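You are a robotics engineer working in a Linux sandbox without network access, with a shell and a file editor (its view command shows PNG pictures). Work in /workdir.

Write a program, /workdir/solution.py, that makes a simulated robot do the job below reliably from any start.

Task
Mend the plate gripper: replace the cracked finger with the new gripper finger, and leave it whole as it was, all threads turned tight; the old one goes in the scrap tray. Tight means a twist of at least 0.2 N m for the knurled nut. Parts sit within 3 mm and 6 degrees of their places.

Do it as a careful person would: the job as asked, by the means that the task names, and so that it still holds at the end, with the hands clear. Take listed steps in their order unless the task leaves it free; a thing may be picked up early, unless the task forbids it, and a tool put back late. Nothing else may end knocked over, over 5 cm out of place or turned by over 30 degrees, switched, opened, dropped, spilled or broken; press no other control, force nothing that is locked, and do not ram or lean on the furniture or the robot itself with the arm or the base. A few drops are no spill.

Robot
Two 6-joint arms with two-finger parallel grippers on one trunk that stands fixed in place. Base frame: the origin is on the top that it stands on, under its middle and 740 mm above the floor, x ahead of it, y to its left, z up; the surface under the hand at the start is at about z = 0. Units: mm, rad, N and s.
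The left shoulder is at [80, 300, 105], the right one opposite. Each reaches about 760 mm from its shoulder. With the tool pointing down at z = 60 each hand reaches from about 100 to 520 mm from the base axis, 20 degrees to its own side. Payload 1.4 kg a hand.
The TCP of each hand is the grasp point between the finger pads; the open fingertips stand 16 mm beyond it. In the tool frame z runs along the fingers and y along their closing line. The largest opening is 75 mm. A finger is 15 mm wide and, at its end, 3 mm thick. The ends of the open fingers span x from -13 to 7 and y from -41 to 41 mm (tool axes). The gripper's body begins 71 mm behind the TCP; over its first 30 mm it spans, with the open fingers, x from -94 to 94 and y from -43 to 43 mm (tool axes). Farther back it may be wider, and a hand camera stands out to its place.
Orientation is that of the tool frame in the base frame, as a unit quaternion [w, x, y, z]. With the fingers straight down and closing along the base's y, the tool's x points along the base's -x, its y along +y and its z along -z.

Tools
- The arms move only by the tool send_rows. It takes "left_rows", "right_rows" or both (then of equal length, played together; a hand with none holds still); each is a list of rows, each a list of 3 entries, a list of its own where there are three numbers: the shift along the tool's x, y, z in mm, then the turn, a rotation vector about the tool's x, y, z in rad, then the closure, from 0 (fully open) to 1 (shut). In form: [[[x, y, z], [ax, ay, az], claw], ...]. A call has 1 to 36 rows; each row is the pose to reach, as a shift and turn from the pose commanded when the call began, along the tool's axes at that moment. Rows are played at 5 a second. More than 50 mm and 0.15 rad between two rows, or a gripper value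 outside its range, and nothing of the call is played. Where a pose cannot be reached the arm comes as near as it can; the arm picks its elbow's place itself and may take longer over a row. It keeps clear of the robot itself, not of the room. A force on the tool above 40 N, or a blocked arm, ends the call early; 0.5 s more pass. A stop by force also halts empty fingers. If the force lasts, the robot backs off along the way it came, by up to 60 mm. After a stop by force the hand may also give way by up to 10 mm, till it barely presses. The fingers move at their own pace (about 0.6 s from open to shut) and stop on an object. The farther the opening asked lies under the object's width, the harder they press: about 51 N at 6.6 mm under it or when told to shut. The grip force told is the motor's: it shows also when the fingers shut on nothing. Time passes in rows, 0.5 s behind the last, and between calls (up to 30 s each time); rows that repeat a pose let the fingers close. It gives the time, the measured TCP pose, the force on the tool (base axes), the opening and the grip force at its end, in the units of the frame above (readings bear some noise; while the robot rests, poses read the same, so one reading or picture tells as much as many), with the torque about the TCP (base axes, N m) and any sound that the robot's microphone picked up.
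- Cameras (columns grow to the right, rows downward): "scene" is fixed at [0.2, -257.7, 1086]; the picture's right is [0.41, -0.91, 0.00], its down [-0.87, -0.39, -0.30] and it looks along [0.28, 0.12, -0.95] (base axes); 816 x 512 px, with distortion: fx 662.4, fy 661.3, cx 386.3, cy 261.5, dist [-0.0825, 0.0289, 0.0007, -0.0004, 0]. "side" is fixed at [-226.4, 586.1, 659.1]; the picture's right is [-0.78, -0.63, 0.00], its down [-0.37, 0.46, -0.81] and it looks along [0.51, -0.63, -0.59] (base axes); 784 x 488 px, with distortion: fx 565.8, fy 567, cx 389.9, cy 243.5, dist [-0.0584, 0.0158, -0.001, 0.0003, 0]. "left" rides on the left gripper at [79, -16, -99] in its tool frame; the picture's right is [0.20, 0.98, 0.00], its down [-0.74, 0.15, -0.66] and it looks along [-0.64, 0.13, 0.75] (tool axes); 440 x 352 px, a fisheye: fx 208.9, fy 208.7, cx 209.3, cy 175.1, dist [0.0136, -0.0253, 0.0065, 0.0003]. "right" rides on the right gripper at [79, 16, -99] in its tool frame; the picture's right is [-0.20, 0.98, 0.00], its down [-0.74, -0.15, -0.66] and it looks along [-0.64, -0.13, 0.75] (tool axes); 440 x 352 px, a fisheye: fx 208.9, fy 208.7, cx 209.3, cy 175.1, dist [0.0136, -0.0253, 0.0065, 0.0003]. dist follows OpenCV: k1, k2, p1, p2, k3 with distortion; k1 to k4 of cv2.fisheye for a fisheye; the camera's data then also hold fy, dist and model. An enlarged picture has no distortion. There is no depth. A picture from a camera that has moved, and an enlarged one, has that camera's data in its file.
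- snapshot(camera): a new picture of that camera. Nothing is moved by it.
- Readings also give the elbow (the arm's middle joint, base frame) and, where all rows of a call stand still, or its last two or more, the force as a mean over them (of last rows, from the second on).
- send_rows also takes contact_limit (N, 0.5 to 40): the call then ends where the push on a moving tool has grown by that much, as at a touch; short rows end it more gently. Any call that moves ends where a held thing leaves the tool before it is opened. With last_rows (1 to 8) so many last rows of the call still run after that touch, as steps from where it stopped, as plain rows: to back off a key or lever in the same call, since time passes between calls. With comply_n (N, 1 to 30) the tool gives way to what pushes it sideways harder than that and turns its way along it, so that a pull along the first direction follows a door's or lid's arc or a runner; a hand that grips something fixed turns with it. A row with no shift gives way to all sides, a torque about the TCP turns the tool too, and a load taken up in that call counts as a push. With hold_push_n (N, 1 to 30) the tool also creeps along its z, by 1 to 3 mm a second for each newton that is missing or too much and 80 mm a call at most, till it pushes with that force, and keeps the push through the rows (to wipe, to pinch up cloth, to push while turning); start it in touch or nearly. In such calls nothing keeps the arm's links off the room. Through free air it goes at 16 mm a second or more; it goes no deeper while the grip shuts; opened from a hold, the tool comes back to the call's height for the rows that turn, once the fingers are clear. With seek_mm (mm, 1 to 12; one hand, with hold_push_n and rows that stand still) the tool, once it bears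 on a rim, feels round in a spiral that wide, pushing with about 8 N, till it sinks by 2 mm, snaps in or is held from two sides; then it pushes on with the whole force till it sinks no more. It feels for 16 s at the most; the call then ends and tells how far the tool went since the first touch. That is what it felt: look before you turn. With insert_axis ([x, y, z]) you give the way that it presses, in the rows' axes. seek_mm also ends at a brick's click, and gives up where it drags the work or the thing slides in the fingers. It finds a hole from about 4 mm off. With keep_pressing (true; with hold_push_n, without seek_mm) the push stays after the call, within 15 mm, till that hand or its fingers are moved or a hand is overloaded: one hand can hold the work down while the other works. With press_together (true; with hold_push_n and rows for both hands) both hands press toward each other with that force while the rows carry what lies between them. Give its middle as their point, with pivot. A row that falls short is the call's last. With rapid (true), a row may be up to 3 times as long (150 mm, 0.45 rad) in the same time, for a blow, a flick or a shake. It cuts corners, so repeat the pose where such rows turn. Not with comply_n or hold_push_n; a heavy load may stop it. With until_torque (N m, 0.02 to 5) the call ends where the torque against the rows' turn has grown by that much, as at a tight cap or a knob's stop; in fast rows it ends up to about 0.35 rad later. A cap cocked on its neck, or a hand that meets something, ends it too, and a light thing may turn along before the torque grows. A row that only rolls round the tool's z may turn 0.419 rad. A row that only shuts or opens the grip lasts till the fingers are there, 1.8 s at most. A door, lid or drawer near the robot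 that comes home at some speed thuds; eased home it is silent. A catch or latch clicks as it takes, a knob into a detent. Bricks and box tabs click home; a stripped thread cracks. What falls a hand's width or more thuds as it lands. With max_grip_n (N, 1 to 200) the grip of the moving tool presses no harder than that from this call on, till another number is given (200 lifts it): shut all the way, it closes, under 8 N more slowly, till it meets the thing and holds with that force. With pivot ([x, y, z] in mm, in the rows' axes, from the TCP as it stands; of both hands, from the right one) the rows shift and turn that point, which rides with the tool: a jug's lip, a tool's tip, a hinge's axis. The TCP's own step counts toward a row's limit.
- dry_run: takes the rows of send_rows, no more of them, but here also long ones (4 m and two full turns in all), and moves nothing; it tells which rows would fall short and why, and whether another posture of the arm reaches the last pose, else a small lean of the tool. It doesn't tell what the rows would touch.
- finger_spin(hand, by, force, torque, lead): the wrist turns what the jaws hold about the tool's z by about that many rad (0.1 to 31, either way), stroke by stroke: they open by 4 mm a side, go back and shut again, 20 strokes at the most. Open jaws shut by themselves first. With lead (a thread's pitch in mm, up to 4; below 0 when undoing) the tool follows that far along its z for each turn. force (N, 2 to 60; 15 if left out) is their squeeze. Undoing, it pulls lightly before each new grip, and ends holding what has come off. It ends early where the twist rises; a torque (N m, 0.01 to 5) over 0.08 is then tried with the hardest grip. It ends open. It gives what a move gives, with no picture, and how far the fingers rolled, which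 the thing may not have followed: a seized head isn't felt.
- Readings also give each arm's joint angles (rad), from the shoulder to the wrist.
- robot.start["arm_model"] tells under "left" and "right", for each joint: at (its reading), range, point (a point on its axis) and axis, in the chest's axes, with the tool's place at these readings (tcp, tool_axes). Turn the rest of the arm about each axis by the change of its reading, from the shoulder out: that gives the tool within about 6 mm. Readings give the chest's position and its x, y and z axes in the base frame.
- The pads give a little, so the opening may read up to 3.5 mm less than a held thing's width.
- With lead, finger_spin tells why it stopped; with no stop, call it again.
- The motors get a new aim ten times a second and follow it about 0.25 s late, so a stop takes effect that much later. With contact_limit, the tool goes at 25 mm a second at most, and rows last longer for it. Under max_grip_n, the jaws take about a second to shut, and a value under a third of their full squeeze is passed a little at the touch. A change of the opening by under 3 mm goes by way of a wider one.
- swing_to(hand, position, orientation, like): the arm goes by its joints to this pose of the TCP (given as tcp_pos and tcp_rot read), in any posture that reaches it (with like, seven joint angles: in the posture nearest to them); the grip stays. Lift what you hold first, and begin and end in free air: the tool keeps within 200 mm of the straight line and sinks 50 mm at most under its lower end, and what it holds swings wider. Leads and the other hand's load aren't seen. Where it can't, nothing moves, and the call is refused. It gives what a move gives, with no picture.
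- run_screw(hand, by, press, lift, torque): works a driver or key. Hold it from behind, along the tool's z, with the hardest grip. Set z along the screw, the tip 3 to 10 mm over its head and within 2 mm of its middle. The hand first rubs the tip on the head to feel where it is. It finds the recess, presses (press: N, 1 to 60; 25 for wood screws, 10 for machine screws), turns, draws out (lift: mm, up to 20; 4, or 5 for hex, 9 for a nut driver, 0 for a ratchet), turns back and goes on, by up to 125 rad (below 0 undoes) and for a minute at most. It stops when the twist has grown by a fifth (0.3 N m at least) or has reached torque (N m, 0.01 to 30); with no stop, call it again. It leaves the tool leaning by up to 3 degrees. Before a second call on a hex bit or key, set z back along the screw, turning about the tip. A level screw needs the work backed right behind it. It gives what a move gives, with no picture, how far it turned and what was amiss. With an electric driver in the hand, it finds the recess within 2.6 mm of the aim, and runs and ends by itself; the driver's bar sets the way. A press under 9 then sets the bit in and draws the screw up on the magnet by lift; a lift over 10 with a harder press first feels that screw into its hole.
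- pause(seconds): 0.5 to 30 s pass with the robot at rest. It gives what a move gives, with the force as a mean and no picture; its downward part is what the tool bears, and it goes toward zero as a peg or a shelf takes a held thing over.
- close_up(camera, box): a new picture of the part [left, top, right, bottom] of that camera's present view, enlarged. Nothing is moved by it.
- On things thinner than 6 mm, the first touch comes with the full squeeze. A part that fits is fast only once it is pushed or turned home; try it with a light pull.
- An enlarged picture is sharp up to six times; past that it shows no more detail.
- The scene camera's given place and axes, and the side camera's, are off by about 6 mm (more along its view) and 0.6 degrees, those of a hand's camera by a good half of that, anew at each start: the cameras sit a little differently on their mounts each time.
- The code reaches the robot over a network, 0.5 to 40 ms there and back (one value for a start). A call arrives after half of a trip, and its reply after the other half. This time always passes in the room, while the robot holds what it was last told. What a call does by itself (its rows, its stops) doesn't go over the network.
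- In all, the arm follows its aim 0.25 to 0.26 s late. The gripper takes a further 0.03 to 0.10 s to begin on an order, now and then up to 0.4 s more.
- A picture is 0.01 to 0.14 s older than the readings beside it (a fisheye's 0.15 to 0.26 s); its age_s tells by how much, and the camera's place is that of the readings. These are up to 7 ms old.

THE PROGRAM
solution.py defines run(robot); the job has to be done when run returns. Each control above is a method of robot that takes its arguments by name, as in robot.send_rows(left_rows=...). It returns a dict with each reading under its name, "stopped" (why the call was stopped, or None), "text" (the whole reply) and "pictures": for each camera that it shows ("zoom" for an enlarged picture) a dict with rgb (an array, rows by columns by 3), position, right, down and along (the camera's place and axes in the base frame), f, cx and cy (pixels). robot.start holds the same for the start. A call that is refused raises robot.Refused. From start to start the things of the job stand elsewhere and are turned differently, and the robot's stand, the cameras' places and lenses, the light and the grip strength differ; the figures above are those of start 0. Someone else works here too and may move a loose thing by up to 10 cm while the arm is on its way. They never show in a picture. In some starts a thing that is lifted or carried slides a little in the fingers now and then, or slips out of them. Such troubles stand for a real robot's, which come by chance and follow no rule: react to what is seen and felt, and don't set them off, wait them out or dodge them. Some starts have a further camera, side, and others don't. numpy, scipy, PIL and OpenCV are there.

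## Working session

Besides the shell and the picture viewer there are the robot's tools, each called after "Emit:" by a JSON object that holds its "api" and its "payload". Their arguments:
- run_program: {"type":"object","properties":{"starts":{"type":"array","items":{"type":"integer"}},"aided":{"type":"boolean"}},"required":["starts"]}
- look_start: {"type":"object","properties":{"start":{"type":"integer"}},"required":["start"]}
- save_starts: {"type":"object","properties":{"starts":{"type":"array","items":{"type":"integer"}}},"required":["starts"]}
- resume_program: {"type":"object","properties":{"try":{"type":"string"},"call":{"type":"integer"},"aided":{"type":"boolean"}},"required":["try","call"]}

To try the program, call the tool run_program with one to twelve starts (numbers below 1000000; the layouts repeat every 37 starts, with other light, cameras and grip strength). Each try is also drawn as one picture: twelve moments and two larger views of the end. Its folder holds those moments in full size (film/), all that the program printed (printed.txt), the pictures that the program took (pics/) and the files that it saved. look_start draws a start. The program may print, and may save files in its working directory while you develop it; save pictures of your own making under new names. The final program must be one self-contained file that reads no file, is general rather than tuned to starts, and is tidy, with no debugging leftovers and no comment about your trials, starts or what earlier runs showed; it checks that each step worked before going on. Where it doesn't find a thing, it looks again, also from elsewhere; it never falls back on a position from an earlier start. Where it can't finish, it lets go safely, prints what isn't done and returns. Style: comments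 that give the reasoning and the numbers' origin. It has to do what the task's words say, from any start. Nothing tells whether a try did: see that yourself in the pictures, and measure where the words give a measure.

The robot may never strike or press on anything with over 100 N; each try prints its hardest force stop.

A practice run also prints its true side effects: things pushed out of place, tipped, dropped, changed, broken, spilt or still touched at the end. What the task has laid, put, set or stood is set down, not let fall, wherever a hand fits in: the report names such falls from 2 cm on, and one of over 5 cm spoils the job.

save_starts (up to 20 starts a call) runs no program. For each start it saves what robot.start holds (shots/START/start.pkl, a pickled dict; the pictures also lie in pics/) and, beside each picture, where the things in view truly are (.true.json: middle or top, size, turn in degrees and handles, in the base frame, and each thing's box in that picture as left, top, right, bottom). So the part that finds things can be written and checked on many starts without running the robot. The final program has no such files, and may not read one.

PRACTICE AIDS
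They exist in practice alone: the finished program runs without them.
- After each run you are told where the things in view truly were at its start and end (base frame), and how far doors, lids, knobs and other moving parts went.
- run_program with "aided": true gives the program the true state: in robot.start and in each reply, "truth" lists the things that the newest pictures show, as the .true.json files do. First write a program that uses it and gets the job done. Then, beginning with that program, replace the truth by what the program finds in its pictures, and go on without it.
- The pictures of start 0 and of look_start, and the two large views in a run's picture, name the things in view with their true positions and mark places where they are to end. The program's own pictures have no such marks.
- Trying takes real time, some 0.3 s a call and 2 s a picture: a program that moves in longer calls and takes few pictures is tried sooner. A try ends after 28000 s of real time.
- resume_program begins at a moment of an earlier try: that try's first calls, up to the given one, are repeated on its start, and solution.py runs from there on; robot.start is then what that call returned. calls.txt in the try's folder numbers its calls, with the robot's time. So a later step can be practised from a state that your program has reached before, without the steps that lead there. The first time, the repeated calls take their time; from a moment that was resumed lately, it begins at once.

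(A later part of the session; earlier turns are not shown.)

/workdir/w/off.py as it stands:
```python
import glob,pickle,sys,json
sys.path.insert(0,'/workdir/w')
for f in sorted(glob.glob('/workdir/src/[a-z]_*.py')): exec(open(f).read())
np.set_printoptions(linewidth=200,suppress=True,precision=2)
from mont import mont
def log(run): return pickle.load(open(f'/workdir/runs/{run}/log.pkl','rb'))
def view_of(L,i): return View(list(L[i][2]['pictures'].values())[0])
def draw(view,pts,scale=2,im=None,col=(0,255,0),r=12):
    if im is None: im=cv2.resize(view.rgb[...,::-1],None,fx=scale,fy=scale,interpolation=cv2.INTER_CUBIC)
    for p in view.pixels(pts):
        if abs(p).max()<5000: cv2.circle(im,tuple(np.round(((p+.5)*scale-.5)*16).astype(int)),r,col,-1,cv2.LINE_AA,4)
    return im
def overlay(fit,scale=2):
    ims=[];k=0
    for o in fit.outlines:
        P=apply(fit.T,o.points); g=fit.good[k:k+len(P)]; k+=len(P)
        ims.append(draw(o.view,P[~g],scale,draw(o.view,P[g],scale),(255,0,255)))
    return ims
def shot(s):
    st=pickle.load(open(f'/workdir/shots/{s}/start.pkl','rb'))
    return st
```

```bash
cd /workdir && cat src/h_*.py src/i_*.py; cat w/devhook.py w/trace.py w/ed.py w/sm.py
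```

```text
# ---------------------------------------------------------------- turning a nut

PITCH = 1.0      # of the thread
THREAD = 6.2     # how far above its seat the nut comes free
FIRMNESS = 0.65  # once it is seated, its twist grows by up to that many N m a rad


class Spanner:
    """A hand at work on a nut. It turns it in strokes about the stud, between the yaws low and high.
    The TCP lies off the wrist's axis, so all joints take part, and the camera keeps them centred."""

    def __init__(self, handler, nut):
        self.handler, self.nut, self.seat = handler, nut, handler.seat(nut)
        self.width = nut.width(downward((0, 0, NUT_GRIP)))
        self.opening = self.width + JAW_ROOM
        arms = sorted(handler.arms, key=lambda arm: arm.distance(self.seat[:3, 3]))
        strokes = [(arm,) + self.widest_stroke(arm) for arm in arms]
        self.arm, self.low, self.high = max(strokes, key=lambda stroke: round(stroke[2] - stroke[1]))
        if self.high - self.low < 0.8:
            raise Trouble("no hand can turn the %s" % nut.name)
        self.strokes = int(2 * np.pi * (THREAD + 3) / PITCH / (self.high - self.low - 0.15))  # with three turns to spare

    def at(self, yaw, above=0.0):
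        """The tool's pose on the nut, or so far above that."""
        return self.seat @ downward((0, 0, NUT_GRIP + self.nut.unscrewed + above), yaw)

    def widest_stroke(self, arm):
        runs, bearing = [[]], arm.bearing(self.seat[:3, 3])
        lean = 0.035 * np.r_[0, 0, 0, np.sin(bearing), -np.cos(bearing), 0]  # so much does no harm, and adds reach
        for yaw in bearing - heading(self.seat) + np.arange(-2, 2, 0.1):
            tools = [moved(self.seat @ downward((0, 0, NUT_GRIP + height), yaw), lean) for height in (0, 12)]
            if all(self.handler.clear(arm, tool, self.opening, self.nut) for tool in tools):
                runs[-1].append(yaw)
            else:
                runs.append([])
        run = max(runs, key=len) or [0]
        return run[0], run[-1]

    def yaw(self):
        middle = (self.low + self.high) / 2
        return middle + wrapped(heading(inv(self.seat) @ self.arm.tool()) - np.pi - middle)

    def approach(self, *yaws):
        """Looks from above at each of the yaws, as the arm's errors differ there, and goes down at the last."""
        self.handler.use(self.arm)
        self.arm.grip(self.opening)
        for yaw in yaws:
            self.handler.travel(self.arm, self.at(yaw, HOVER - 5))
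            if not (self.handler.look(self.arm) or self.handler.look(self.arm)):
                raise Trouble("the %s hand's camera has lost the plate gripper" % self.arm.side)
        self.handler.expect(self.arm, self.nut)
        self.arm.go(self.at(yaws[-1]), 40)
        self.handler.look(self.arm)

    def swing(self, end, above=0.0, pace=0.125):
        """Turns the hand to a yaw, by pace a row; gives how far it came."""
        start = self.yaw()
        yaws = np.linspace(start, end, int(abs(end - start) / pace) + 2)[1:]
        self.arm.follow(self.arm.through([self.at(yaw, above) for yaw in yaws]), rapid=pace > ROW[1])
        return self.yaw() - start

    def check_grip(self):
        if abs(self.arm.opening - self.width) > PAD_GIVE:  # the jaws have missed the nut or slipped off it
            self.leave()
            raise Lost()

    def close(self):
        self.arm.grip(0)
        self.check_grip()

    def turn_nut(self, end, above, pace=0.125):
        turned = self.swing(end, above, pace)
        self.nut.unscrewed = np.clip(self.nut.unscrewed + PITCH * turned / (2 * np.pi), 0, THREAD)
        self.nut.T = raised(self.seat, self.nut.unscrewed)
        self.check_grip()

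    def open(self):
        self.arm.relax()
        self.arm.grip(self.opening)

    def return_to(self, yaw, count):
        """Lets go and swings back for the next stroke, higher, since a fast hand strays and the clamp
        is close below. Every fourth time the camera checks the centring."""
        self.open()
        self.swing(yaw, 6, pace=0.3)
        if count % 4 == 3:
            self.handler.look(self.arm)
        self.arm.go(self.at(yaw), 40)

    def leave(self):
        self.open()
        self.arm.go(self.at(self.yaw(), HOVER))

    def undo(self):
        """Turns the nut off its thread, and ends holding it above the stud."""
        arm, nut = self.arm, self.nut
        self.approach(self.high, self.low)
        for count in range(self.strokes):
            self.close()
            before = arm.height()
            grip = downward((0, 0, before - NUT_SEAT - nut.unscrewed), self.low)

            def rises(yaw, pull):
                """Aimed that much too high, the hand pulls lightly. On its thread the nut gives by under 1.5 mm."""
                self.turn_nut(yaw, pull, pace=0.2)
                return arm.height() - before > 0.7 * pull

            # Once it is free it may jam if it is turned on, so near the thread's end it is tried first.
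            if nut.unscrewed > THREAD - 0.6 and rises(self.low, 9) or rises(self.high, 4) and rises(self.high, 9):
                nut.T, nut.unscrewed = arm.tool() @ inv(grip), THREAD
                return self.handler.take(arm, nut, grip)
            self.return_to(self.low, count)
        raise Trouble("the nut doesn't come off")

    def tighten(self, twist, most):
        """One stroke of at most so many rad, till the nut resists with that twist; gives the twist that it came to.
        The twist is read at rest, between steps too short to pass 0.6 N m, where the jaws slip off."""
        # The open hand turns a little first, so that the joints' friction shows as it will in the stroke.
        self.swing(self.high - 0.15)
        friction, end = self.arm.torque, max(self.yaw() - most, self.low)
        self.close()
        felt = twist
        for _ in range(15):
            slack = 2 * np.pi * max(self.nut.unscrewed / PITCH - 1, 0)  # it can't seat before the last turn
            give = 0.1 * max(felt, 0)  # of the wrist
            goal = self.yaw() - slack - 0.06 - (twist - felt) / FIRMNESS
            self.turn_nut(max(goal, end) - give, -4 if slack else 0)  # pressing lightly, so that the thread takes
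            felt = friction - self.arm.torque
            if felt >= twist or goal <= end:
                break
        return felt

    def do_up(self, twist):
        """Turns the nut on till it resists with that twist, and does so again at a new grip."""
        self.approach(self.low, self.high)
        felt = 0.0
        for count in range(self.strokes + 2):
            before, felt = felt, self.tighten(twist, np.inf)
            if min(before, felt) >= twist:
                return True
            self.return_to(self.high, count)
        return False


# ---------------------------------------------------------------- the job

TIGHT = 0.2  # N m, from the task


class Job(Handler):
    """Works out each next step from where the things are, so that it can carry on after a mishap."""

    def __init__(self, robot):
        super().__init__(robot)
        self.fitted = []  # the parts that were put on, and seen to sit right
        self.tight = []   # the nuts whose twist was measured
        self.tried_other = self.inspected = False

    def scrapped(self):
        if self.tray.T is None or self.old.T is None or self.old.holder:
            return False
        corners = apply(inv(self.tray.T) @ self.old.T, self.old.shape.corners)
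        return (np.abs(corners) < [95, 55, 32]).all()

    def undo_nut(self):
        spanner = Spanner(self, self.nut)
        spanner.undo()
        spanner.arm.go(raised(spanner.arm.tool(), self.lift_off(self.nut.where()) + 3), 30)
        self.look(spanner.arm, self.nut)

    def scrap(self):
        places = [flat(0, 0, TRAY_FLOOR, yaw + aside) @ self.old.stance() for aside in (0, 0.25, -0.25) for yaw in (0, np.pi)]
        arm, goal = self.bring(self.old, [self.tray.T @ place for place in places], FLOAT)
        place = inv(self.tray.T) @ goal
        self.travel(arm, raised(goal @ inv(self.old.T), 50))
        self.expect(arm, self.tray)
        self.lay(arm, self.old, self.tray.T @ place)

    def put_on(self, part):
        if part.stance() is not part.stances[0]:
            return self.right(part)
        yaws = np.arange(12) * np.pi / 6 if part is self.nut else [0]
        arm, seat = self.bring(part, [self.seat(part) @ flat(0, 0, 0, yaw) for yaw in yaws], 0)
        if not self.insert(arm, part, seat):
            return self.set_aside(part)  # to take it afresh
        self.let_go(arm)
        part.T = raised(seat, THREAD * (part is self.nut))
        arm.go(raised(arm.tool(), HOVER))
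        self.expect(arm, part)
        if self.seated(part, THREAD * (part is self.nut)):
            self.fitted.append(part)

    def do_up_nut(self):
        spanner = Spanner(self, self.nut)
        tight = spanner.do_up(TIGHT + 0.18)  # the joints' friction varies by 0.1 N m
        spanner.leave()
        self.expect(spanner.arm, self.nut)
        if tight and self.seated(self.nut):
            self.tight.append(self.nut)
        else:  # it has jammed or hasn't taken, and comes off again
            self.fitted.remove(self.nut)

    def check_other_nut(self):
        """All threads are to end tight. This one is turned by less than the 30 degrees that count as a change."""
        spanner = Spanner(self, self.other_nut)
        spanner.approach(spanner.high)
        self.tried_other = True
        if spanner.tighten(TIGHT + 0.15, 0.4) > TIGHT:
            self.tight.append(self.other_nut)
        spanner.leave()

    def step(self):
        """Does the next thing; tells whether there was one."""
        in_the_way = [part for part in (self.nut, self.clamp) if not self.on_table(part)]
        to_fit = [part for part in (self.new, self.clamp, self.nut) if part not in self.fitted]
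        if self.nut in to_fit and not self.nut.holder and self.on_stud(self.nut.T):
            self.undo_nut()
        elif not self.scrapped():
            self.set_aside(in_the_way[0]) if in_the_way else self.scrap()
        elif to_fit:
            self.put_on(to_fit[0])
        elif self.nut not in self.tight:
            self.do_up_nut()
        elif not self.tried_other:
            self.check_other_nut()
        elif not self.inspected:
            self.review()
            self.inspected = True
        else:
            return False
        return True

    def work(self):
        self.survey()
        troubles, mishap = [], False
        for _ in range(40):  # the job has ten steps; the rest is for mishaps
            try:
                if mishap:
                    self.review()
                    self.fitted = [part for part in self.fitted if self.on_stud(part.T)]
                mishap = False
                if not self.step():
                    return
            except Lost as lost:
                self.missing.update(lost.args)
                mishap = True
            except Trouble as trouble:  # it may come of a thing that isn't where it was thought to be
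                troubles, mishap = troubles + [trouble], True
                if len(troubles) > 3:
                    raise
        raise Trouble("too much went wrong")

    def stand_down(self):
        """Sets down what is still held, else just where it is, and takes the hands out of the way."""
        for arm in self.arms:
            with suppress(Trouble, Lost):
                if arm.load:
                    self.set_aside(arm.load)
            if arm.load:
                arm.go(self.rested(arm.load, arm.load.where()) @ inv(arm.load.T), 30)
                self.let_go(arm)
                arm.go(backed(arm.tool(), HOVER))
            self.park(arm)

    def undone(self):
        checks = [(self.scrapped(), "the cracked finger is not in the tray")]
        checks += [(part in self.fitted, "the %s is not fitted" % part.name) for part in (self.new, self.clamp)]
        checks += [(nut in self.tight, "the %s is not known to be tight" % nut.name) for nut in (self.nut, self.other_nut)]
        return [text for done, text in checks if not done]


def run(robot):
    job = Job(robot)
    for stage in (job.work, job.stand_down):
        try:
            stage()
        except (Trouble, Lost, robot.Refused) as trouble:
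            print("Stopped:", trouble)
    print("Not done: " + "; ".join(job.undone()) if job.undone() else "The plate gripper is mended.")

# ======== dev hooks (not part of the final program)
import pickle as _pk, time as _time, traceback as _tb, sys as _sys
np.set_printoptions(linewidth=200,suppress=True,precision=2)
_N=[0]; _LOG=[]; _QUIET=[False]; _TRUE={}; _B=[None]
def _overlay(fit,scale=1.5):
    ims=[];k=0
    for o in fit.outlines:
        im=cv2.resize(o.view.rgb[...,::-1],None,fx=scale,fy=scale,interpolation=cv2.INTER_CUBIC)
        for p,g in zip(o.view.pixels(apply(fit.T,o.points)),fit.good[k:k+len(o.points)]):
            cv2.circle(im,tuple(np.round(((p+.5)*scale-.5)*16).astype(int)),14,(0,255,0) if g else (255,0,255),-1,cv2.LINE_AA,4)
        k+=len(o.points); ims.append(im)
    return ims[0]
def _show(fit,prior):
    _N[0]+=1
    if fit is None: print('   fit none'); return
    f=_sys._getframe(2); th=f.f_locals.get('thing'); d=twist(inv(prior)@fit.T) if prior is not None else np.zeros(6)
    print(f'   fit{_N[0]:03d} [{len(_LOG)-1}] {f.f_code.co_name} {th.name if th else ""} {fit.share:.2f}/{fit.count} d',d[:3].round(1),np.degrees(d[3:]).round(1))
    if fit.outlines and fit.count: cv2.imwrite(f'fit{_N[0]:03d}.jpg',_overlay(fit))
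_fit0=Fit.__init__
def _fit(self,views,shape,T,prior,*a,**k):
    _fit0(self,views,shape,T,prior,*a,**k)
    if not _QUIET[0]: _show(self,prior)
Fit.__init__=_fit
_best0=best_fit
def best_fit(view,shape,guesses,*a,**k):
    _QUIET[0]=True
    try: fit=_best0(view,shape,guesses,*a,**k)
    finally: _QUIET[0]=False
    _show(fit,guesses[len(guesses)//2] if len(guesses)<16 else None); return fit
def last(): return _LOG[-1][2]
def tr(name):
    b=_B[0]; out=[]
    for t in _TRUE.get('all',[]):
        if name in t['name'] and 'centre' in t: out.append((t['centre'],t['yaw'],t.get('tilt')))
    return out
def dump(b,name):
    rb=b.robot; b.robot=None
    for a in b.arms: a.robot=None
    st=dict(arms=[{k:v for k,v in a.__dict__.items() if k not in('lens','load')} for a in b.arms],things=[(t.T,None if t.holder is None else t.holder.side) for t in b.things],start=rb.start,overhead=b.overhead,
            extra={k:v for k,v in b.__dict__.items() if isinstance(v,(np.ndarray,float,int,tuple))})
    _pk.dump(st,open(name,'wb'))
    b.robot=rb
    for a in b.arms: a.robot=rb
    print('dumped',name,'at call',len(_LOG)-1+_B[1] if len(_B)>1 else len(_LOG)-1,'t',rb.clock)
def restore(robot,name,cls):
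    d=_pk.load(open(name,'rb')); robot.start=d['start']; b=cls(robot); b.__dict__.update(d['extra'])
    for a,s in zip(b.arms,d['arms']): a.__dict__.update(s); a.robot=robot
    for t,(T,h) in zip(b.things,d['things']):
        t.T=T; t.holder=None if h is None else [a for a in b.arms if a.side==h][0]
        if h: t.holder.load=t
    return b
_init0=Bench.__init__
def _init(self,robot): _init0(self,robot); _B[0]=self
Bench.__init__=_init
_CAL=[]; _learn0=Arm.learn; _follow0=Arm.follow
def _learn(self,tool,noise):
    _CAL.append(('see',self.side,self.q.copy(),tool,noise,self.opening,None if self.load is None else self.load.name)); _learn0(self,tool,noise)
def _follow(self,path,*a,**k):
    try: return _follow0(self,path,*a,**k)
    finally: _CAL.append(('go',self.side,np.array(path),self.q.copy(),self.aim.copy()))
Arm.learn=_learn; Arm.follow=_follow
class _Rec:
    def __init__(s,robot): s._r=robot; s.start=robot.start; s.Refused=robot.Refused; _LOG.append(('start',{},robot.start)); s.clock=0; _TRUE['all']=robot.start.get('truth',[])
    def __getattr__(s,n):
        def call(**k):
            try: r=getattr(s._r,n)(**k)
            except s.Refused as e:
                print('   REFUSED',n,e); _LOG.append((n,k,('refused',str(e)))); raise
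            _LOG.append((n,k,r)); s.clock=r.get('clock',s.clock)
            if s.clock>globals().get('CAP',1500): print('DEV TIME CAP'); raise SystemExit
            if r.get('truth'): _TRUE['all']=r['truth']
            if n=='close_up' or n=='snapshot': r['_arms']=[(a.tool(),a.eye,a.opening) for a in _B[0].arms]; r['_things']=[(t.name,None if t.T is None else t.where()) for t in _B[0].things]
            if n not in('snapshot','close_up','dry_run'):
                extra=[l[:200] for l in r['text'].split('\n') if not l.startswith(('clock','left_','right_','chest','left joints','right joints','stops so far'))]
                if extra or r['stopped']: print(f'   [{len(_LOG)-1}]','tq' if 'torque grew' in (r['stopped'] or '') else (n,s.clock,extra))
            return r
        return call
_run0=run
def run(robot):
    t=_time.process_time(); so=_sys.stdout; _sys.stdout=open('trace.txt','w')
    try: _run0(_Rec(robot))
    except SystemExit: pass
    except BaseException: print(_tb.format_exc()[-900:])
    finally:
        _sys.stdout.close(); _sys.stdout=so; print(open('trace.txt').read().strip().split('\n')[-1][:90]); _sys.stdout=open('trace.txt','a')
        print('t',_B[0].robot.clock)
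        _pk.dump(_CAL,open('cal.pkl','wb'))
        print('calls',len(_LOG)-1,'cpu %.0f'%(_time.process_time()-t))
        _pk.dump([(n,k,({a:b for a,b in r.items() if a!='pictures' or n!='send_rows'} if isinstance(r,dict) else r)) for n,k,r in _LOG],open('log.pkl','wb'))
        _sys.stdout.close(); _sys.stdout=so

# ======== dev trace
def _truth_pose(part):
    nm={'knurled nut':'knurled nut','other knurled nut':'knurled nut','clamp':'finger clamp','cracked finger':'cracked finger','new finger':'gripper finger'}.get(part.name,part.name)
    c=part.centre() if part.T is not None else np.array([250,0,0]); L=[t for t in _TRUE.get('all',[]) if t['name']==nm and 'centre' in t]
    if not L: return None
    t=min(L,key=lambda t:norm(np.array(t['centre'])-c)); return t['centre'],t['yaw'],t.get('tilt')
def _wrap(cls,name,after=None):
    f=getattr(cls,name)
    def g(self,*a,**k):
        d=' '.join(x.name if isinstance(x,Thing) else x.side if isinstance(x,Arm) else '%.2f'%x if isinstance(x,(int,float)) else '' for x in a)
        if not after: print(f'> {name} {d} t={_B[0].robot.clock}')
        try: r=f(self,*a,**k)
        except (Lost,Trouble) as e:
            if not hasattr(e,'shown'): e.shown=1; print('!!',type(e).__name__,[getattr(x,'name',x) for x in e.args],'in',name,_tb.extract_tb(e.__traceback__)[-1].name,'t',_B[0].robot.clock)
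            raise
        if after: print(f'  {name} {d}:',after(self,r,*a))
        return r
    setattr(cls,name,g)
for _n in 'survey undo_nut set_aside scrap put_on do_up_nut check_other_nut review pick lay insert tip_over turn_over shift stand_down'.split(): _wrap(Job,_n)
_wrap(Job,'plan',lambda s,r,*a:(r[0].side,'final' if r[3] else 'relay',r[2][:3,3].round(),round(np.degrees(heading(r[2]))),'grip',twist(r[1]).round(1)))
_wrap(Job,'lower',lambda s,r,arm,part,seat,*a:(r,'t',s.robot.clock,twist(inv(seat)@part.where()).round(2),_truth_pose(part)))
_wrap(Job,'seated',lambda s,r,part,*a:(r,twist(inv(s.seat(part))@part.where()).round(2),_truth_pose(part)))
_wrap(Job,'find_part',lambda s,r,part,*a:(r,r and (part.centre().round(),np.degrees(twist(part.T)[3:]).round()),_truth_pose(part)))
_wrap(Spanner,'widest_stroke',lambda s,r,*a:np.round(r,1))
_sw0=Spanner.swing
def _sw(s,end,*a,**k):
    z=s.arm.height(); r=_sw0(s,end,*a,**k)
    if s.arm.claw>0.9: print('    swing to %.2f: yaw %.2f h %.1f dz %.1f M %.2f w %.1f'%(end,s.yaw(),s.nut.unscrewed,s.arm.height()-z,s.arm.torque,s.arm.opening))
    return r
Spanner.swing=_sw
_wrap(Spanner,'tighten',lambda s,r,*a:'%.2f h%.1f'%(r,s.nut.unscrewed))
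_wrap(Job,'undone',lambda s,r:([a.error[6:].round(3) for a in s.arms],s.unit.T[:3,3].round(1),round(np.degrees(heading(s.unit.T)),1)))
def sub(p,a,b):
    p='/workdir/src/'+[f for f in __import__('os').listdir('/workdir/src') if f.startswith(p)][0] if '/' not in p else p
    s=open(p).read(); assert s.count(a)==1,(p,a,s.count(a)); open(p,'w').write(s.replace(a,b))
def between(p,a,b,new):
    """replaces from a up to (not including) b"""
    p='/workdir/src/'+[f for f in __import__('os').listdir('/workdir/src') if f.startswith(p)][0] if '/' not in p else p
    s=open(p).read(); assert s.count(a)==1,(p,a,s.count(a)); i=s.index(a); k=s.index(b,i+1) if b else len(s)
    open(p,'w').write(s[:i]+new+s[k:])
import sys,re,glob
# compact summary of runs
for d in sys.argv[1:]:
    for d in sorted(glob.glob('/workdir/runs/'+d+('*' if 'start' not in d else ''))):
        print('=====',d.split('/')[-1]); out=[]; line=''
        for l in open(d+'/trace.txt' if __import__('os').path.exists(d+'/trace.txt') else d+'/printed.txt'):
            if 'stops so far' in l and 'stopped' not in l and 'heard' not in l or 'undone :' in l: continue
            l=l.rstrip().replace('array','').replace('np.','').replace('knurled ','')
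            m=re.match(r'\s+fit(\d+) \[\d+\] (\w+) (.*?) ?(\d\.\d\d)/(\d+)',l)
            if m:
                if m[2] in('locate','measure','calibrate_eye') and float(m[4])<{'locate':.55,'measure':.58,'calibrate_eye':.85}[m[2]]: line+=' {%s %s%s %s}'%(m[1],m[2][:3],m[3][:5],m[4])
                continue
            if re.match(r'> (pick|lay|insert)|  widest|    swing',l): continue
            if l.startswith('> '):
                if line: print(line)
                line=l[2:]; continue
            m=re.match(r"  plan .*?\('(\w+)', '(\w+)'",l)
            if m: line+=' '+m[1][0]+('' if m[2]=='final' else '(relay)'); continue
            m=re.match(r"  (lower|seated) .*?: \((\w+),.*?\(\[(.*?)\]\)",l)
            if m: line+=' %s%s[%s]'%(m[1][:2],'' if m[2].startswith('True') else '!FALSE',' '.join('%.1f'%float(x) for x in m[3].split(',')[:3])); continue
            m=re.match(r"  tighten .*?: (.*)",l)
            if m: line+=' T'+m[1]; continue
            if l.endswith('] tq'): continue
            line+=' | '+re.sub(r"\('send_rows', |stopped in |; the commanded pose.*|the held thing ",'',re.sub(r'\s+',' ',l))[:170]
        print(line)
```

```bash
cd /workdir && sed -n 56,140p src/e_*.py
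```

```text
class Part(Thing):
    """A thing that belongs at pose seat on the plate gripper. It can lie on the table with any of the rolls
    about its x axis, the right way up first. It is held at one of the points holds, with the TCP at one of the
    heights above that, and with one of the yaws; the best of each come first."""

    def __init__(self, name, solids, colour, seat, rolls, holds, heights, yaws):
        super().__init__(name, solids, 2.0, glossy=True)
        self.colour, self.seat, self.holds, self.heights, self.yaws = colour, seat, holds, heights, yaws
        self.stances = [self.lying(roll) for roll in rolls]
        self.first_place = None  # where its middle was in the first picture of the whole bench
        self.misses = 0          # how often in a row a hand has failed to pick it up
        self.unscrewed = 0.0     # of a nut: how far above its seat it is, by the count of its turns

    def lying(self, roll):
        """Its pose with that roll, on the ground, about the origin."""
        rolled = apply(nudge([0, 0, 0, roll, 0, 0]), self.shape.corners)
        return nudge(np.r_[-(rolled.max(0) + rolled.min(0))[:2] / 2, -rolled[:, 2].min(), roll, 0, 0])

    def stance(self):
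        """The stance nearest to its present pose."""
        return max(self.stances, key=lambda stance: stance[2, :3] @ self.where()[2, :3])

    def grips(self):
        """The tool's poses on it, in groups that are equally good; after a miss another hold comes first.
        A leaning tool reaches farther out and nearer to the arm's base. A part that lies aslant may be
        taken upright all the same, and rolls straight in the jaws."""
        square, actual = roll_of(self.stance()), roll_of(self.where())
        aslant = abs(wrapped(actual - square))
        rolls = [square] if aslant < 0.1 else [actual] if aslant < 0.35 else [square, actual]
        return [[nudge([*hold, -roll, 0, 0]) @ downward((0, 0, height), yaw, lean) for yaw in yaws]
                for hold in np.roll(self.holds, -self.misses, 0) for yaws in self.yaws
                for lean in (0, 0.25, -0.25, 0.5, -0.5) for height in self.heights for roll in rolls]

    def width(self, grip):
        """What the jaws, which are 15 mm wide, hold at that grip."""
        points = apply(inv(grip), self.shape.points)
        return np.ptp(points[np.abs(points[:, 0]) < 7.5, 1])


class Bench:
    """What is known of the things on the table, and the ways of finding out more."""

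    def __init__(self, robot):
        self.robot = robot
        self.arms = [Arm(robot, "right"), Arm(robot, "left")]
        self.unit = Thing("plate gripper", unit_solids(), 3.0)
        self.rest = Thing("spares rest", rest_solids(), 3.0, 1)
        self.tray = Thing("scrap tray", tray_solids(), 4.0, 2)
        self.leaflet = Thing("leaflet", leaflet_solids(), 12.0, 15)
        self.fixtures = Thing("robot", robot_solids(), 50.0, 10)
        self.fixtures.T = np.eye(4)
        # The jaws' tips are 14 mm beyond the TCP: they stay 4.5 mm above the nut's underside and 2 mm
        # above the clamp's. A finger is best held at its centre of mass, and deep in the jaws where there
        # is room below it.
        quarter, ends = np.pi / 2, (0, np.pi)
        self.nut, self.other_nut = [
            Part(name, nut_solids(), KNOB[0], flat(0, y, NUT_SEAT), (0, quarter, np.pi), [(0, 0, 9)], [NUT_GRIP - 9],
                 [np.arange(12) * np.pi / 6]) for name, y in (("knurled nut", 0), ("other knurled nut", SPAN))]
        self.clamp = Part("clamp", clamp_solids(), RED[0], flat(0, 0, CLAMP_SEAT), (0, quarter),
                          [(PIN / 2, 0, CLAMP_THICK / 2)], [11.3], [ends, (quarter, -quarter)])
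        holds = [(x, y, FINGER_THICK / 2) for x, y in ((-57.5, -2), (-70, -2), (-48, -2), (-88, -1.5), (HEAD, 0))]
        self.old, self.new = [
            Part(name, finger_solids(body, pad), body[0], flat(0, 0, FINGER_SEAT), (0, quarter, -quarter, np.pi),
                 holds, [3, 10.8], [ends])
            for name, body, pad in (("cracked finger", STEEL, BROWN), ("new finger", WHITE, BLUE))]
        self.parts = [self.nut, self.clamp, self.old, self.new]
        self.things = [self.unit, self.other_nut, self.fixtures, self.leaflet, self.tray, self.rest] + self.parts
        self.missing = set()  # the things that were not where they were thought to be
        self.scene = View(robot.start["pictures"]["scene"])
        self.overhead = self.scene.pose  # the scene camera's true pose
        self.first_scene = None          # its first picture with the arms out of the way

    def seat(self, part):
        return self.unit.T @ part.seat

    def on_stud(self, T):
        return norm((T - self.unit.T)[:2, 3]) < 5 and FINGER_SEAT - 5 < T[2, 3] < STUD_TOP + 5

    def seated(self, part, height=0.0):
        """Is it on its stud and its pin, and down to that height? The nut is round, so its yaw doesn't count."""
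        off = twist(inv(raised(self.seat(part), height)) @ part.where())
        return norm(off[:2]) < 2.5 and off[2] < 2 and (tilt(part.where()) if part is self.nut else norm(off[3:])) < 0.07

    def standing(self, besides=None):
```

```bash
cd /workdir && python3 w/sm.py 040_start58 040_start65 040_start61; ls w; cat w/mock.py
```

```text
===== 040_start58
survey  t=0
undo_nut  t=74.0
set_aside nut t=272.3 r
set_aside clamp t=285.4 r
scrap  t=316.4 r
put_on new finger t=354.4 r lo[-0.3 0.0 24.5] lo[-0.2 0.4 0.2] se[-0.2 0.1 0.1]
put_on clamp t=400.2 r lo[-0.5 -0.1 12.7] |  [234] 434.3, ['stops so far: 1, the hardest at 40 N', 'row 7 (right hand): the force on the tool passed its limit at 40 N (the readings are from after the stop) lo[-0.8 0.0 1.0] se[-0.5 -0.1 0.8]
put_on nut t=441.3 r lo[-0.2 0.9 5.3] se[-0.1 0.1 6.7]
do_up_nut  t=478.4 T0.06 h5.6 T0.05 h5.0 T-0.02 h4.5 T0.03 h3.9 T0.06 h3.3 T0.00 h2.7 T0.03 h2.1 T-0.01 h1.5 T0.00 h1.0 T0.01 h0.4 T0.43 h0.1 T0.44 h0.1 se[0.1 -0.0 0.7]
check_other_nut  t=705.3 T0.13 h0.0
review  t=726.2
stand_down  t=740.1 | Not done: the other nut is not known to be tight | t 740.1 | calls 417 cpu 141
===== 040_start65
survey  t=0
undo_nut  t=36.1
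set_aside nut t=232.9 r
set_aside clamp t=245.1 l | !! Trouble ['the left hand has no free way'] in lay travel t 274.5
review  t=274.5
set_aside clamp t=284.5 l
scrap  t=297.7 l {039 meascrap 0.57}
put_on new finger t=335.3 l lo[0.3 0.8 24.6] lo[-0.3 0.3 0.2] se[-0.2 0.1 1.1]
put_on clamp t=378.6 l {065 meaclamp 0.24} {066 meaclamp 0.27} | !! Lost ['clamp'] in pick expect t 388.6
review  t=388.6 |  find_part clamp : (True, (([256., 480., 5.]), ([ 1., 0., -99.])), ([260.0, 474.0, 5.0], -9.0, 0))
put_on clamp t=393.9 l(relay) l lo[0.1 0.9 15.4] lo[-0.8 1.0 1.8] se[-0.1 0.4 0.9]
put_on nut t=474.1 l lo[-0.7 1.1 6.7] se[-0.0 0.4 6.0]
do_up_nut  t=516.5 T0.02 h5.6 T0.06 h5.0 T0.02 h4.4 T0.04 h3.9 T0.01 h3.3 T0.03 h2.7 T0.06 h2.1 T0.03 h1.5 T0.06 h1.0 T0.03 h0.4 T0.43 h0.1 T0.48 h0.1 se[0.1 -0.0 -0.8]
check_other_nut  t=753.1 T0.31 h0.0
review  t=790.3
stand_down  t=796.7 | The plate gripper is mended. | t 796.7 | calls 479 cpu 88
===== 040_start61
survey  t=0 | !! Trouble ['the new finger was not found'] in survey look_for t 75.7 | Stopped: the new finger was not found
stand_down  t=75.7 | Not done: the cracked finger is not in the tray; the new finger is not fitted; the clamp is not fitted; the nut is not known to be tight; the other nut is not known to be | t 94.8 | calls 31 cpu 60
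Ta.npy
Ts.npy
ba.pkl
ba.py
build.sh
calls.py
cam.py
devbase.py
devhook.py
dr.py
ed.py
kin.py
m.png
m0.png
m1.png
m2.png
mock.py
model.py
mont.py
o.png
o1.txt
o2.txt
off.py
plot.py
rp.py
sm.py
src_bak1
src_bak2
src_bak3
src_bak4
sum.py
t1.py
t10.py
t11.py
t12.py
t13.py
t14.py
t15.py
t16.py
t17.py
t18.py
t19.py
t2.py
t20.py
t21.py
t22.py
t23.py
t24.py
t25.py
t26.py
t27.py
t3.py
t31.py
t4.py
t40.py
t41.py
t42.py
t5.py
t6.py
t7.py
t8.py
t9.py
trace.py
track.py
trk.py
views.pkl
x1.py
x2.py
x3.py
x30.py
x31.py
x32.py
x4.py
x5.py
x6.py
x7.py
x8.py
x9.py
xlib.py
y1.py
y2.py
y3.py
y4.py
# kinematic mock: planning only
exec(open('/workdir/w/off.py').read())
import time
def truths(s):
    d={}
    for c in ('scene','side','left','right'):
        try: L=json.load(open(f'/workdir/shots/{s}/pics/000_{c}.true.json'))['things']
        except FileNotFoundError: continue
        for x in L:
            if 'centre' not in x: continue
            T=flat(*x['centre'][:2],0,np.radians(x['yaw']+90)); n=x['name']
            if n=='gripper finger':
                if x['centre'][2]>30: continue
                n='new finger'; T=T@flat(61.5,0,17)
            if n=='cracked finger': n='plate gripper'; T=T@flat(61,0,0)
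            d[n]=T
    return d
LOG=[]
def follow(self,path,hold=1,**o):
    self.q=np.array(path[-1]); self.way=np.zeros(6)
def grip(self,o): self.opening=max(o,18 if o==0 else 0); self.claw=1-o/75
Arm.send=lambda *a,**k:None; Arm.follow=follow; Arm.grip=grip; Arm.relax=lambda s:None; Arm.settle=lambda *a:None
Bench.look=lambda s,a,t=None:True; Bench.calibrate_eye=lambda s,a:True; Bench.picture=lambda s,c:None
Planner.review=lambda s:None
SP=[None]; _i=Spanner.__init__
def _init(s,h,n): _i(s,h,n); SP[0]=s; LOG.append('%s:%s%.1f'%(n.name[:3],s.arm.side[0],s.high-s.low))
Spanner.__init__=_init
def _t(s,t,m): s.swing(s.low); s.nut.unscrewed=0; s.nut.T=s.seat; return t+.01
Spanner.tighten=_t
def undo(s):
    s.approach(s.high,s.low); s.nut.unscrewed=6.2; s.arm.opening=25.8; s.swing(s.high,9); g=downward((0,0,NUT_GRIP),s.low); s.nut.T=s.arm.tool()@inv(g); s.handler.take(s.arm,s.nut,g)
Spanner.undo=undo
_p=Planner.plan
def plan(s,part,*a):
    r=_p(s,part,*a); g=r[1]; LOG.append('%s>%s%s%s%s'%(part.name[:3],r[0].side[0],'' if r[3] else '(relay)','' if tilt(g)<.05 else 'p%.1f'%tilt(g),'s' if 'fin' in part.name and g[2,3]>12 else '')); return r
Planner.plan=plan
def make(s,shift=None):
    class R: start=shot(s)
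    j=Job(R()); d=truths(s)
    def setter(*ts):
        def f():
            for t in ts: t.T=d.get(t.name)
            return True
        return f
    j.find_unit=setter(j.unit); j.find_leaflet=setter(j.leaflet); j.find_tray=setter(j.tray); j.find_spare=setter(j.rest,j.new)
    return j,d
if __name__=='__main__':
  for s in map(int,sys.argv[1:]):
    LOG.clear(); j,d=make(s); t=time.time(); e='ok'
    try: j.work(); j.stand_down()
    except Trouble as x: e='TROUBLE '+str(x)
    except Exception as x: e='EXC '+repr(x)
    print(s,e,'%.0fs'%(time.time()-t),[round(a.bearing(a.tool()[:3,3]),1).item() for a in j.arms],' '.join(LOG),'' if len(d)>=7 else sorted(d),flush=True)
```

```bash
cd /workdir && sed -n '/check_other_nut/,$p' runs/040_start58/trace.txt | cut -c1-200; for d in runs/040_start*; do echo $d; sed -n '/check_other_nut/,/review/p' $d/trace.txt | grep -E "swing to|tighten"; done; cat w/calls.py; cat w/rp.py
```

```text
> check_other_nut  t=705.3
  widest_stroke right: [-0.9  2.9]
  widest_stroke left: [-1.5  0.8]
   [394] ('send_rows', 708.6, ['stops so far: 1, the hardest at 40 N'])
   [395] ('send_rows', 711.5, ['stops so far: 1, the hardest at 40 N'])
   [396] ('pause', 712.5, ['stops so far: 1, the hardest at 40 N'])
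   fit097 [397] locate  0.76/410 d [1.5 1.7 1.7] [-0.7 -1.2  0.4]
   [398] ('pause', 713.8, ['stops so far: 1, the hardest at 40 N'])
   fit098 [400] locate  0.69/491 d [ 0.3 -0.3  0.5] [-0.2 -0.4  0. ]
   fit099 [400] measure other knurled nut 0.77/70 d [ 0.  -0.3 -0.1] [-0.   0.3 24.3]
   [401] ('send_rows', 716.0, ['stops so far: 1, the hardest at 40 N'])
   [402] ('pause', 717.0, ['stops so far: 1, the hardest at 40 N'])
   fit100 [403] locate  0.69/344 d [ 0.  -0.7  0.4] [-0.3 -0.2 -0.2]
   [404] ('send_rows', 718.6, ['stops so far: 1, the hardest at 40 N'])
   [405] ('send_rows', 719.9, ['stops so far: 1, the hardest at 40 N'])
   [406] ('send_rows', 721.1, ['stops so far: 1, the hardest at 40 N'])
    swing to 2.63: yaw 2.65 h 0.0 dz -0.0 M -0.20 w 25.8
   [407] ('send_rows', 722.6, ['stops so far: 1, the hardest at 40 N'])
    swing to 2.32: yaw 2.35 h 0.0 dz 0.2 M -0.23 w 25.7
  tighten 0.35 0.40: 0.13 h0.0
   [408] ('send_rows', 723.3, ['stops so far: 1, the hardest at 40 N'])
   [409] ('send_rows', 724.6, ['stops so far: 1, the hardest at 40 N'])
   [410] ('send_rows', 726.2, ['stops so far: 1, the hardest at 40 N'])
> review  t=726.2
   [411] ('send_rows', 727.9, ['stops so far: 1, the hardest at 40 N'])
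   [412] ('send_rows', 735.8, ['stops so far: 1, the hardest at 40 N'])
   [413] ('send_rows', 740.1, ['stops so far: 1, the hardest at 40 N'])
   fit101 [414] confirm leaflet 1.00/56 d [ 0.1 -0.3 -0.1] [-1.   0.2 -0.2]
   fit102 [415] confirm scrap tray 0.72/283 d [3.3 4.7 2. ] [-0.  -1.9  0. ]
   fit103 [416] confirm spares rest 0.64/128 d [ 0.  -0.1 -0.4] [-0.2 -0.5 -0. ]
   fit104 [417] confirm cracked finger 0.93/169 d [-4.9  3.7 -2.2] [0.4 2.2 0.2]
> stand_down  t=740.1
  undone : ([array([15.25, -6.01, -1.4 , -0.  , -0.02, -0.  ]), array([0., 0., 0., 0., 0., 0.])], array([ 225.4, -166.5,    0. ]), np.float64(0.4))
  undone : ([array([15.25, -6.01, -1.4 , -0.  , -0.02, -0.  ]), array([0., 0., 0., 0., 0., 0.])], array([ 225.4, -166.5,    0. ]), np.float64(0.4))
Not done: the other knurled nut is not known to be tight
t 740.1
calls 417 cpu 141
runs/040_start39
runs/040_start40
    swing to -1.37: yaw -1.34 h 0.0 dz -0.1 M -0.21 w 25.2
    swing to -1.68: yaw -1.65 h 0.0 dz 0.4 M -0.36 w 25.2
  tighten 0.35 0.40: 0.32 h0.0
runs/040_start43
    swing to 2.51: yaw 2.52 h 0.0 dz -0.0 M -0.26 w 25.7
    swing to 2.19: yaw 2.22 h 0.0 dz -0.1 M -0.38 w 25.7
  tighten 0.35 0.40: 0.28 h0.0
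runs/040_start48
    swing to 0.83: yaw 0.85 h 0.0 dz 0.2 M -0.23 w 25.6
    swing to 0.52: yaw 0.56 h 0.0 dz 0.3 M -0.40 w 25.6
  tighten 0.35 0.40: 0.32 h0.0
runs/040_start55
    swing to 2.63: yaw 2.72 h 0.0 dz -0.2 M -0.21 w 25.6
    swing to 2.35: yaw 2.36 h 0.0 dz -0.2 M -0.39 w 25.7
    swing to 2.29: yaw 2.32 h 0.0 dz 0.3 M -0.43 w 25.6
  tighten 0.35 0.40: 0.38 h0.0
runs/040_start58
    swing to 2.63: yaw 2.65 h 0.0 dz -0.0 M -0.20 w 25.8
    swing to 2.32: yaw 2.35 h 0.0 dz 0.2 M -0.23 w 25.7
  tighten 0.35 0.40: 0.13 h0.0
runs/040_start59
    swing to 2.59: yaw 2.61 h 0.0 dz -0.1 M -0.24 w 26.1
    swing to 2.28: yaw 2.32 h 0.0 dz 0.2 M -0.43 w 26.1
  tighten 0.35 0.40: 0.33 h0.0
runs/040_start61
runs/040_start64
    swing to 1.06: yaw 1.07 h 0.0 dz -0.0 M -0.20 w 25.7
    swing to 0.74: yaw 0.78 h 0.0 dz 0.3 M -0.37 w 25.7
  tighten 0.35 0.40: 0.30 h0.0
runs/040_start65
    swing to 0.93: yaw 0.94 h 0.0 dz 0.0 M -0.22 w 25.6
    swing to 0.62: yaw 0.65 h 0.0 dz 0.2 M -0.40 w 25.6
  tighten 0.35 0.40: 0.31 h0.0
runs/040_start72
    swing to 0.91: yaw 0.92 h 0.0 dz 0.1 M -0.18 w 25.7
    swing to 0.60: yaw 0.63 h 0.0 dz -0.1 M -0.37 w 25.7
  tighten 0.35 0.40: 0.29 h0.0
runs/040_start73
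    swing to 2.73: yaw 2.74 h 0.0 dz -0.1 M -0.17 w 25.3
    swing to 2.42: yaw 2.46 h 0.0 dz 0.2 M -0.40 w 25.3
  tighten 0.35 0.40: 0.32 h0.0
import pickle,numpy as np,sys
from scipy.spatial.transform import Rotation
np.set_printoptions(precision=1,suppress=True,linewidth=200)
run,side,a,b=sys.argv[1:5]; name=sys.argv[5] if len(sys.argv)>5 else 'knurled nut'
L=pickle.load(open(f'/workdir/runs/{run}/log.pkl','rb'))
for i in range(int(a),int(b)+1):
    n,k,r=L[i]
    if not isinstance(r,dict) or side+'_tcp_pos' not in r: continue
    p=np.array(r[side+'_tcp_pos']); R=Rotation.from_quat(np.roll(r[side+'_tcp_rot'],-1)).as_matrix()
    ts=[t for t in r.get('truth',[]) if t['name']==name]; t=min(ts,key=lambda t:np.linalg.norm(np.array(t['centre'])-p)) if ts else {}
    print(i,n[:4],len(k.get(side+'_rows',[])),p,'q6 %.2f'%r[side+'_joint angles'][6],'F',np.round(r[side+'_contact_force']),'M %.2f'%(np.array(r[side+'_torque'])@R[:,2]),'w',r[side+'_gripper_width'],'|',t.get('centre'),t.get('yaw'),t.get('tilt') or '',(r.get('stopped') or '')[11:17],(r.get('stopped') or '').split(': ')[-1][4:14])
# rebuild a Job's beliefs at a logged picture call
exec(open('/workdir/w/off.py').read())
def state(run,i):
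    L=log(run); C=[c for c in pickle.load(open(f'/workdir/runs/{run}/cal.pkl','rb')) if c[0]=='see']; last=i
    while '_things' not in (L[i][2] if isinstance(L[i][2],dict) else {}): i-=1
    class R: start=L[0][2]
    j=Job(R()); r=L[i][2]
    for t,(n,T) in zip(j.things,r['_things']): t.T=T
    for a,(T,eye,o) in zip(j.arms,r['_arms']):
        def at(k):
            while not(isinstance(L[k][2],dict) and a.side+'_tcp_pos' in L[k][2]): k-=1
            a.read(L[k][2])
        at(i); q=a.q; a.eye=eye
        for c in C:
            a.q=q
            if norm(gap(a.tool(),T))<1e-6: break
            if c[1]==a.side: a.q=c[2]; a.learn(c[3],c[4]); a.calibrated=True
        at(last)
    return j,L
```

```bash
cd /workdir && ls runs/040_start58 | head -30; cat runs/040_start58/calls.txt | tail -30 | cut -c1-250; cat runs/040_start58/printed.txt
```

```text
cal.pkl
calls.txt
film
film.png
fit001.jpg
fit002.jpg
fit003.jpg
fit004.jpg
fit005.jpg
fit006.jpg
fit007.jpg
fit008.jpg
fit009.jpg
fit010.jpg
fit011.jpg
fit012.jpg
fit013.jpg
fit014.jpg
fit015.jpg
fit016.jpg
fit017.jpg
fit018.jpg
fit019.jpg
fit020.jpg
fit021.jpg
fit022.jpg
fit023.jpg
fit024.jpg
fit025.jpg
fit026.jpg
388 701.5 s send_rows
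389 702.8 s send_rows
390 704.3 s send_rows
391 705.3 s pause
392 705.3 s close_up
393 705.4 s snapshot
394 708.6 s send_rows
395 711.5 s send_rows
396 712.5 s pause
397 712.6 s snapshot
398 713.8 s pause
399 713.8 s close_up
400 713.9 s snapshot
401 716.0 s send_rows
402 717.0 s pause
403 717.1 s snapshot
404 718.6 s send_rows
405 719.9 s send_rows
406 721.1 s send_rows
407 722.6 s send_rows
408 723.3 s send_rows
409 724.6 s send_rows
410 726.2 s send_rows
411 727.9 s send_rows
412 735.8 s send_rows
413 740.1 s send_rows
414 740.2 s close_up
415 740.4 s close_up
416 740.7 s close_up
417 740.9 s close_up
Not done: the other knurled nut is not known to be tight
```

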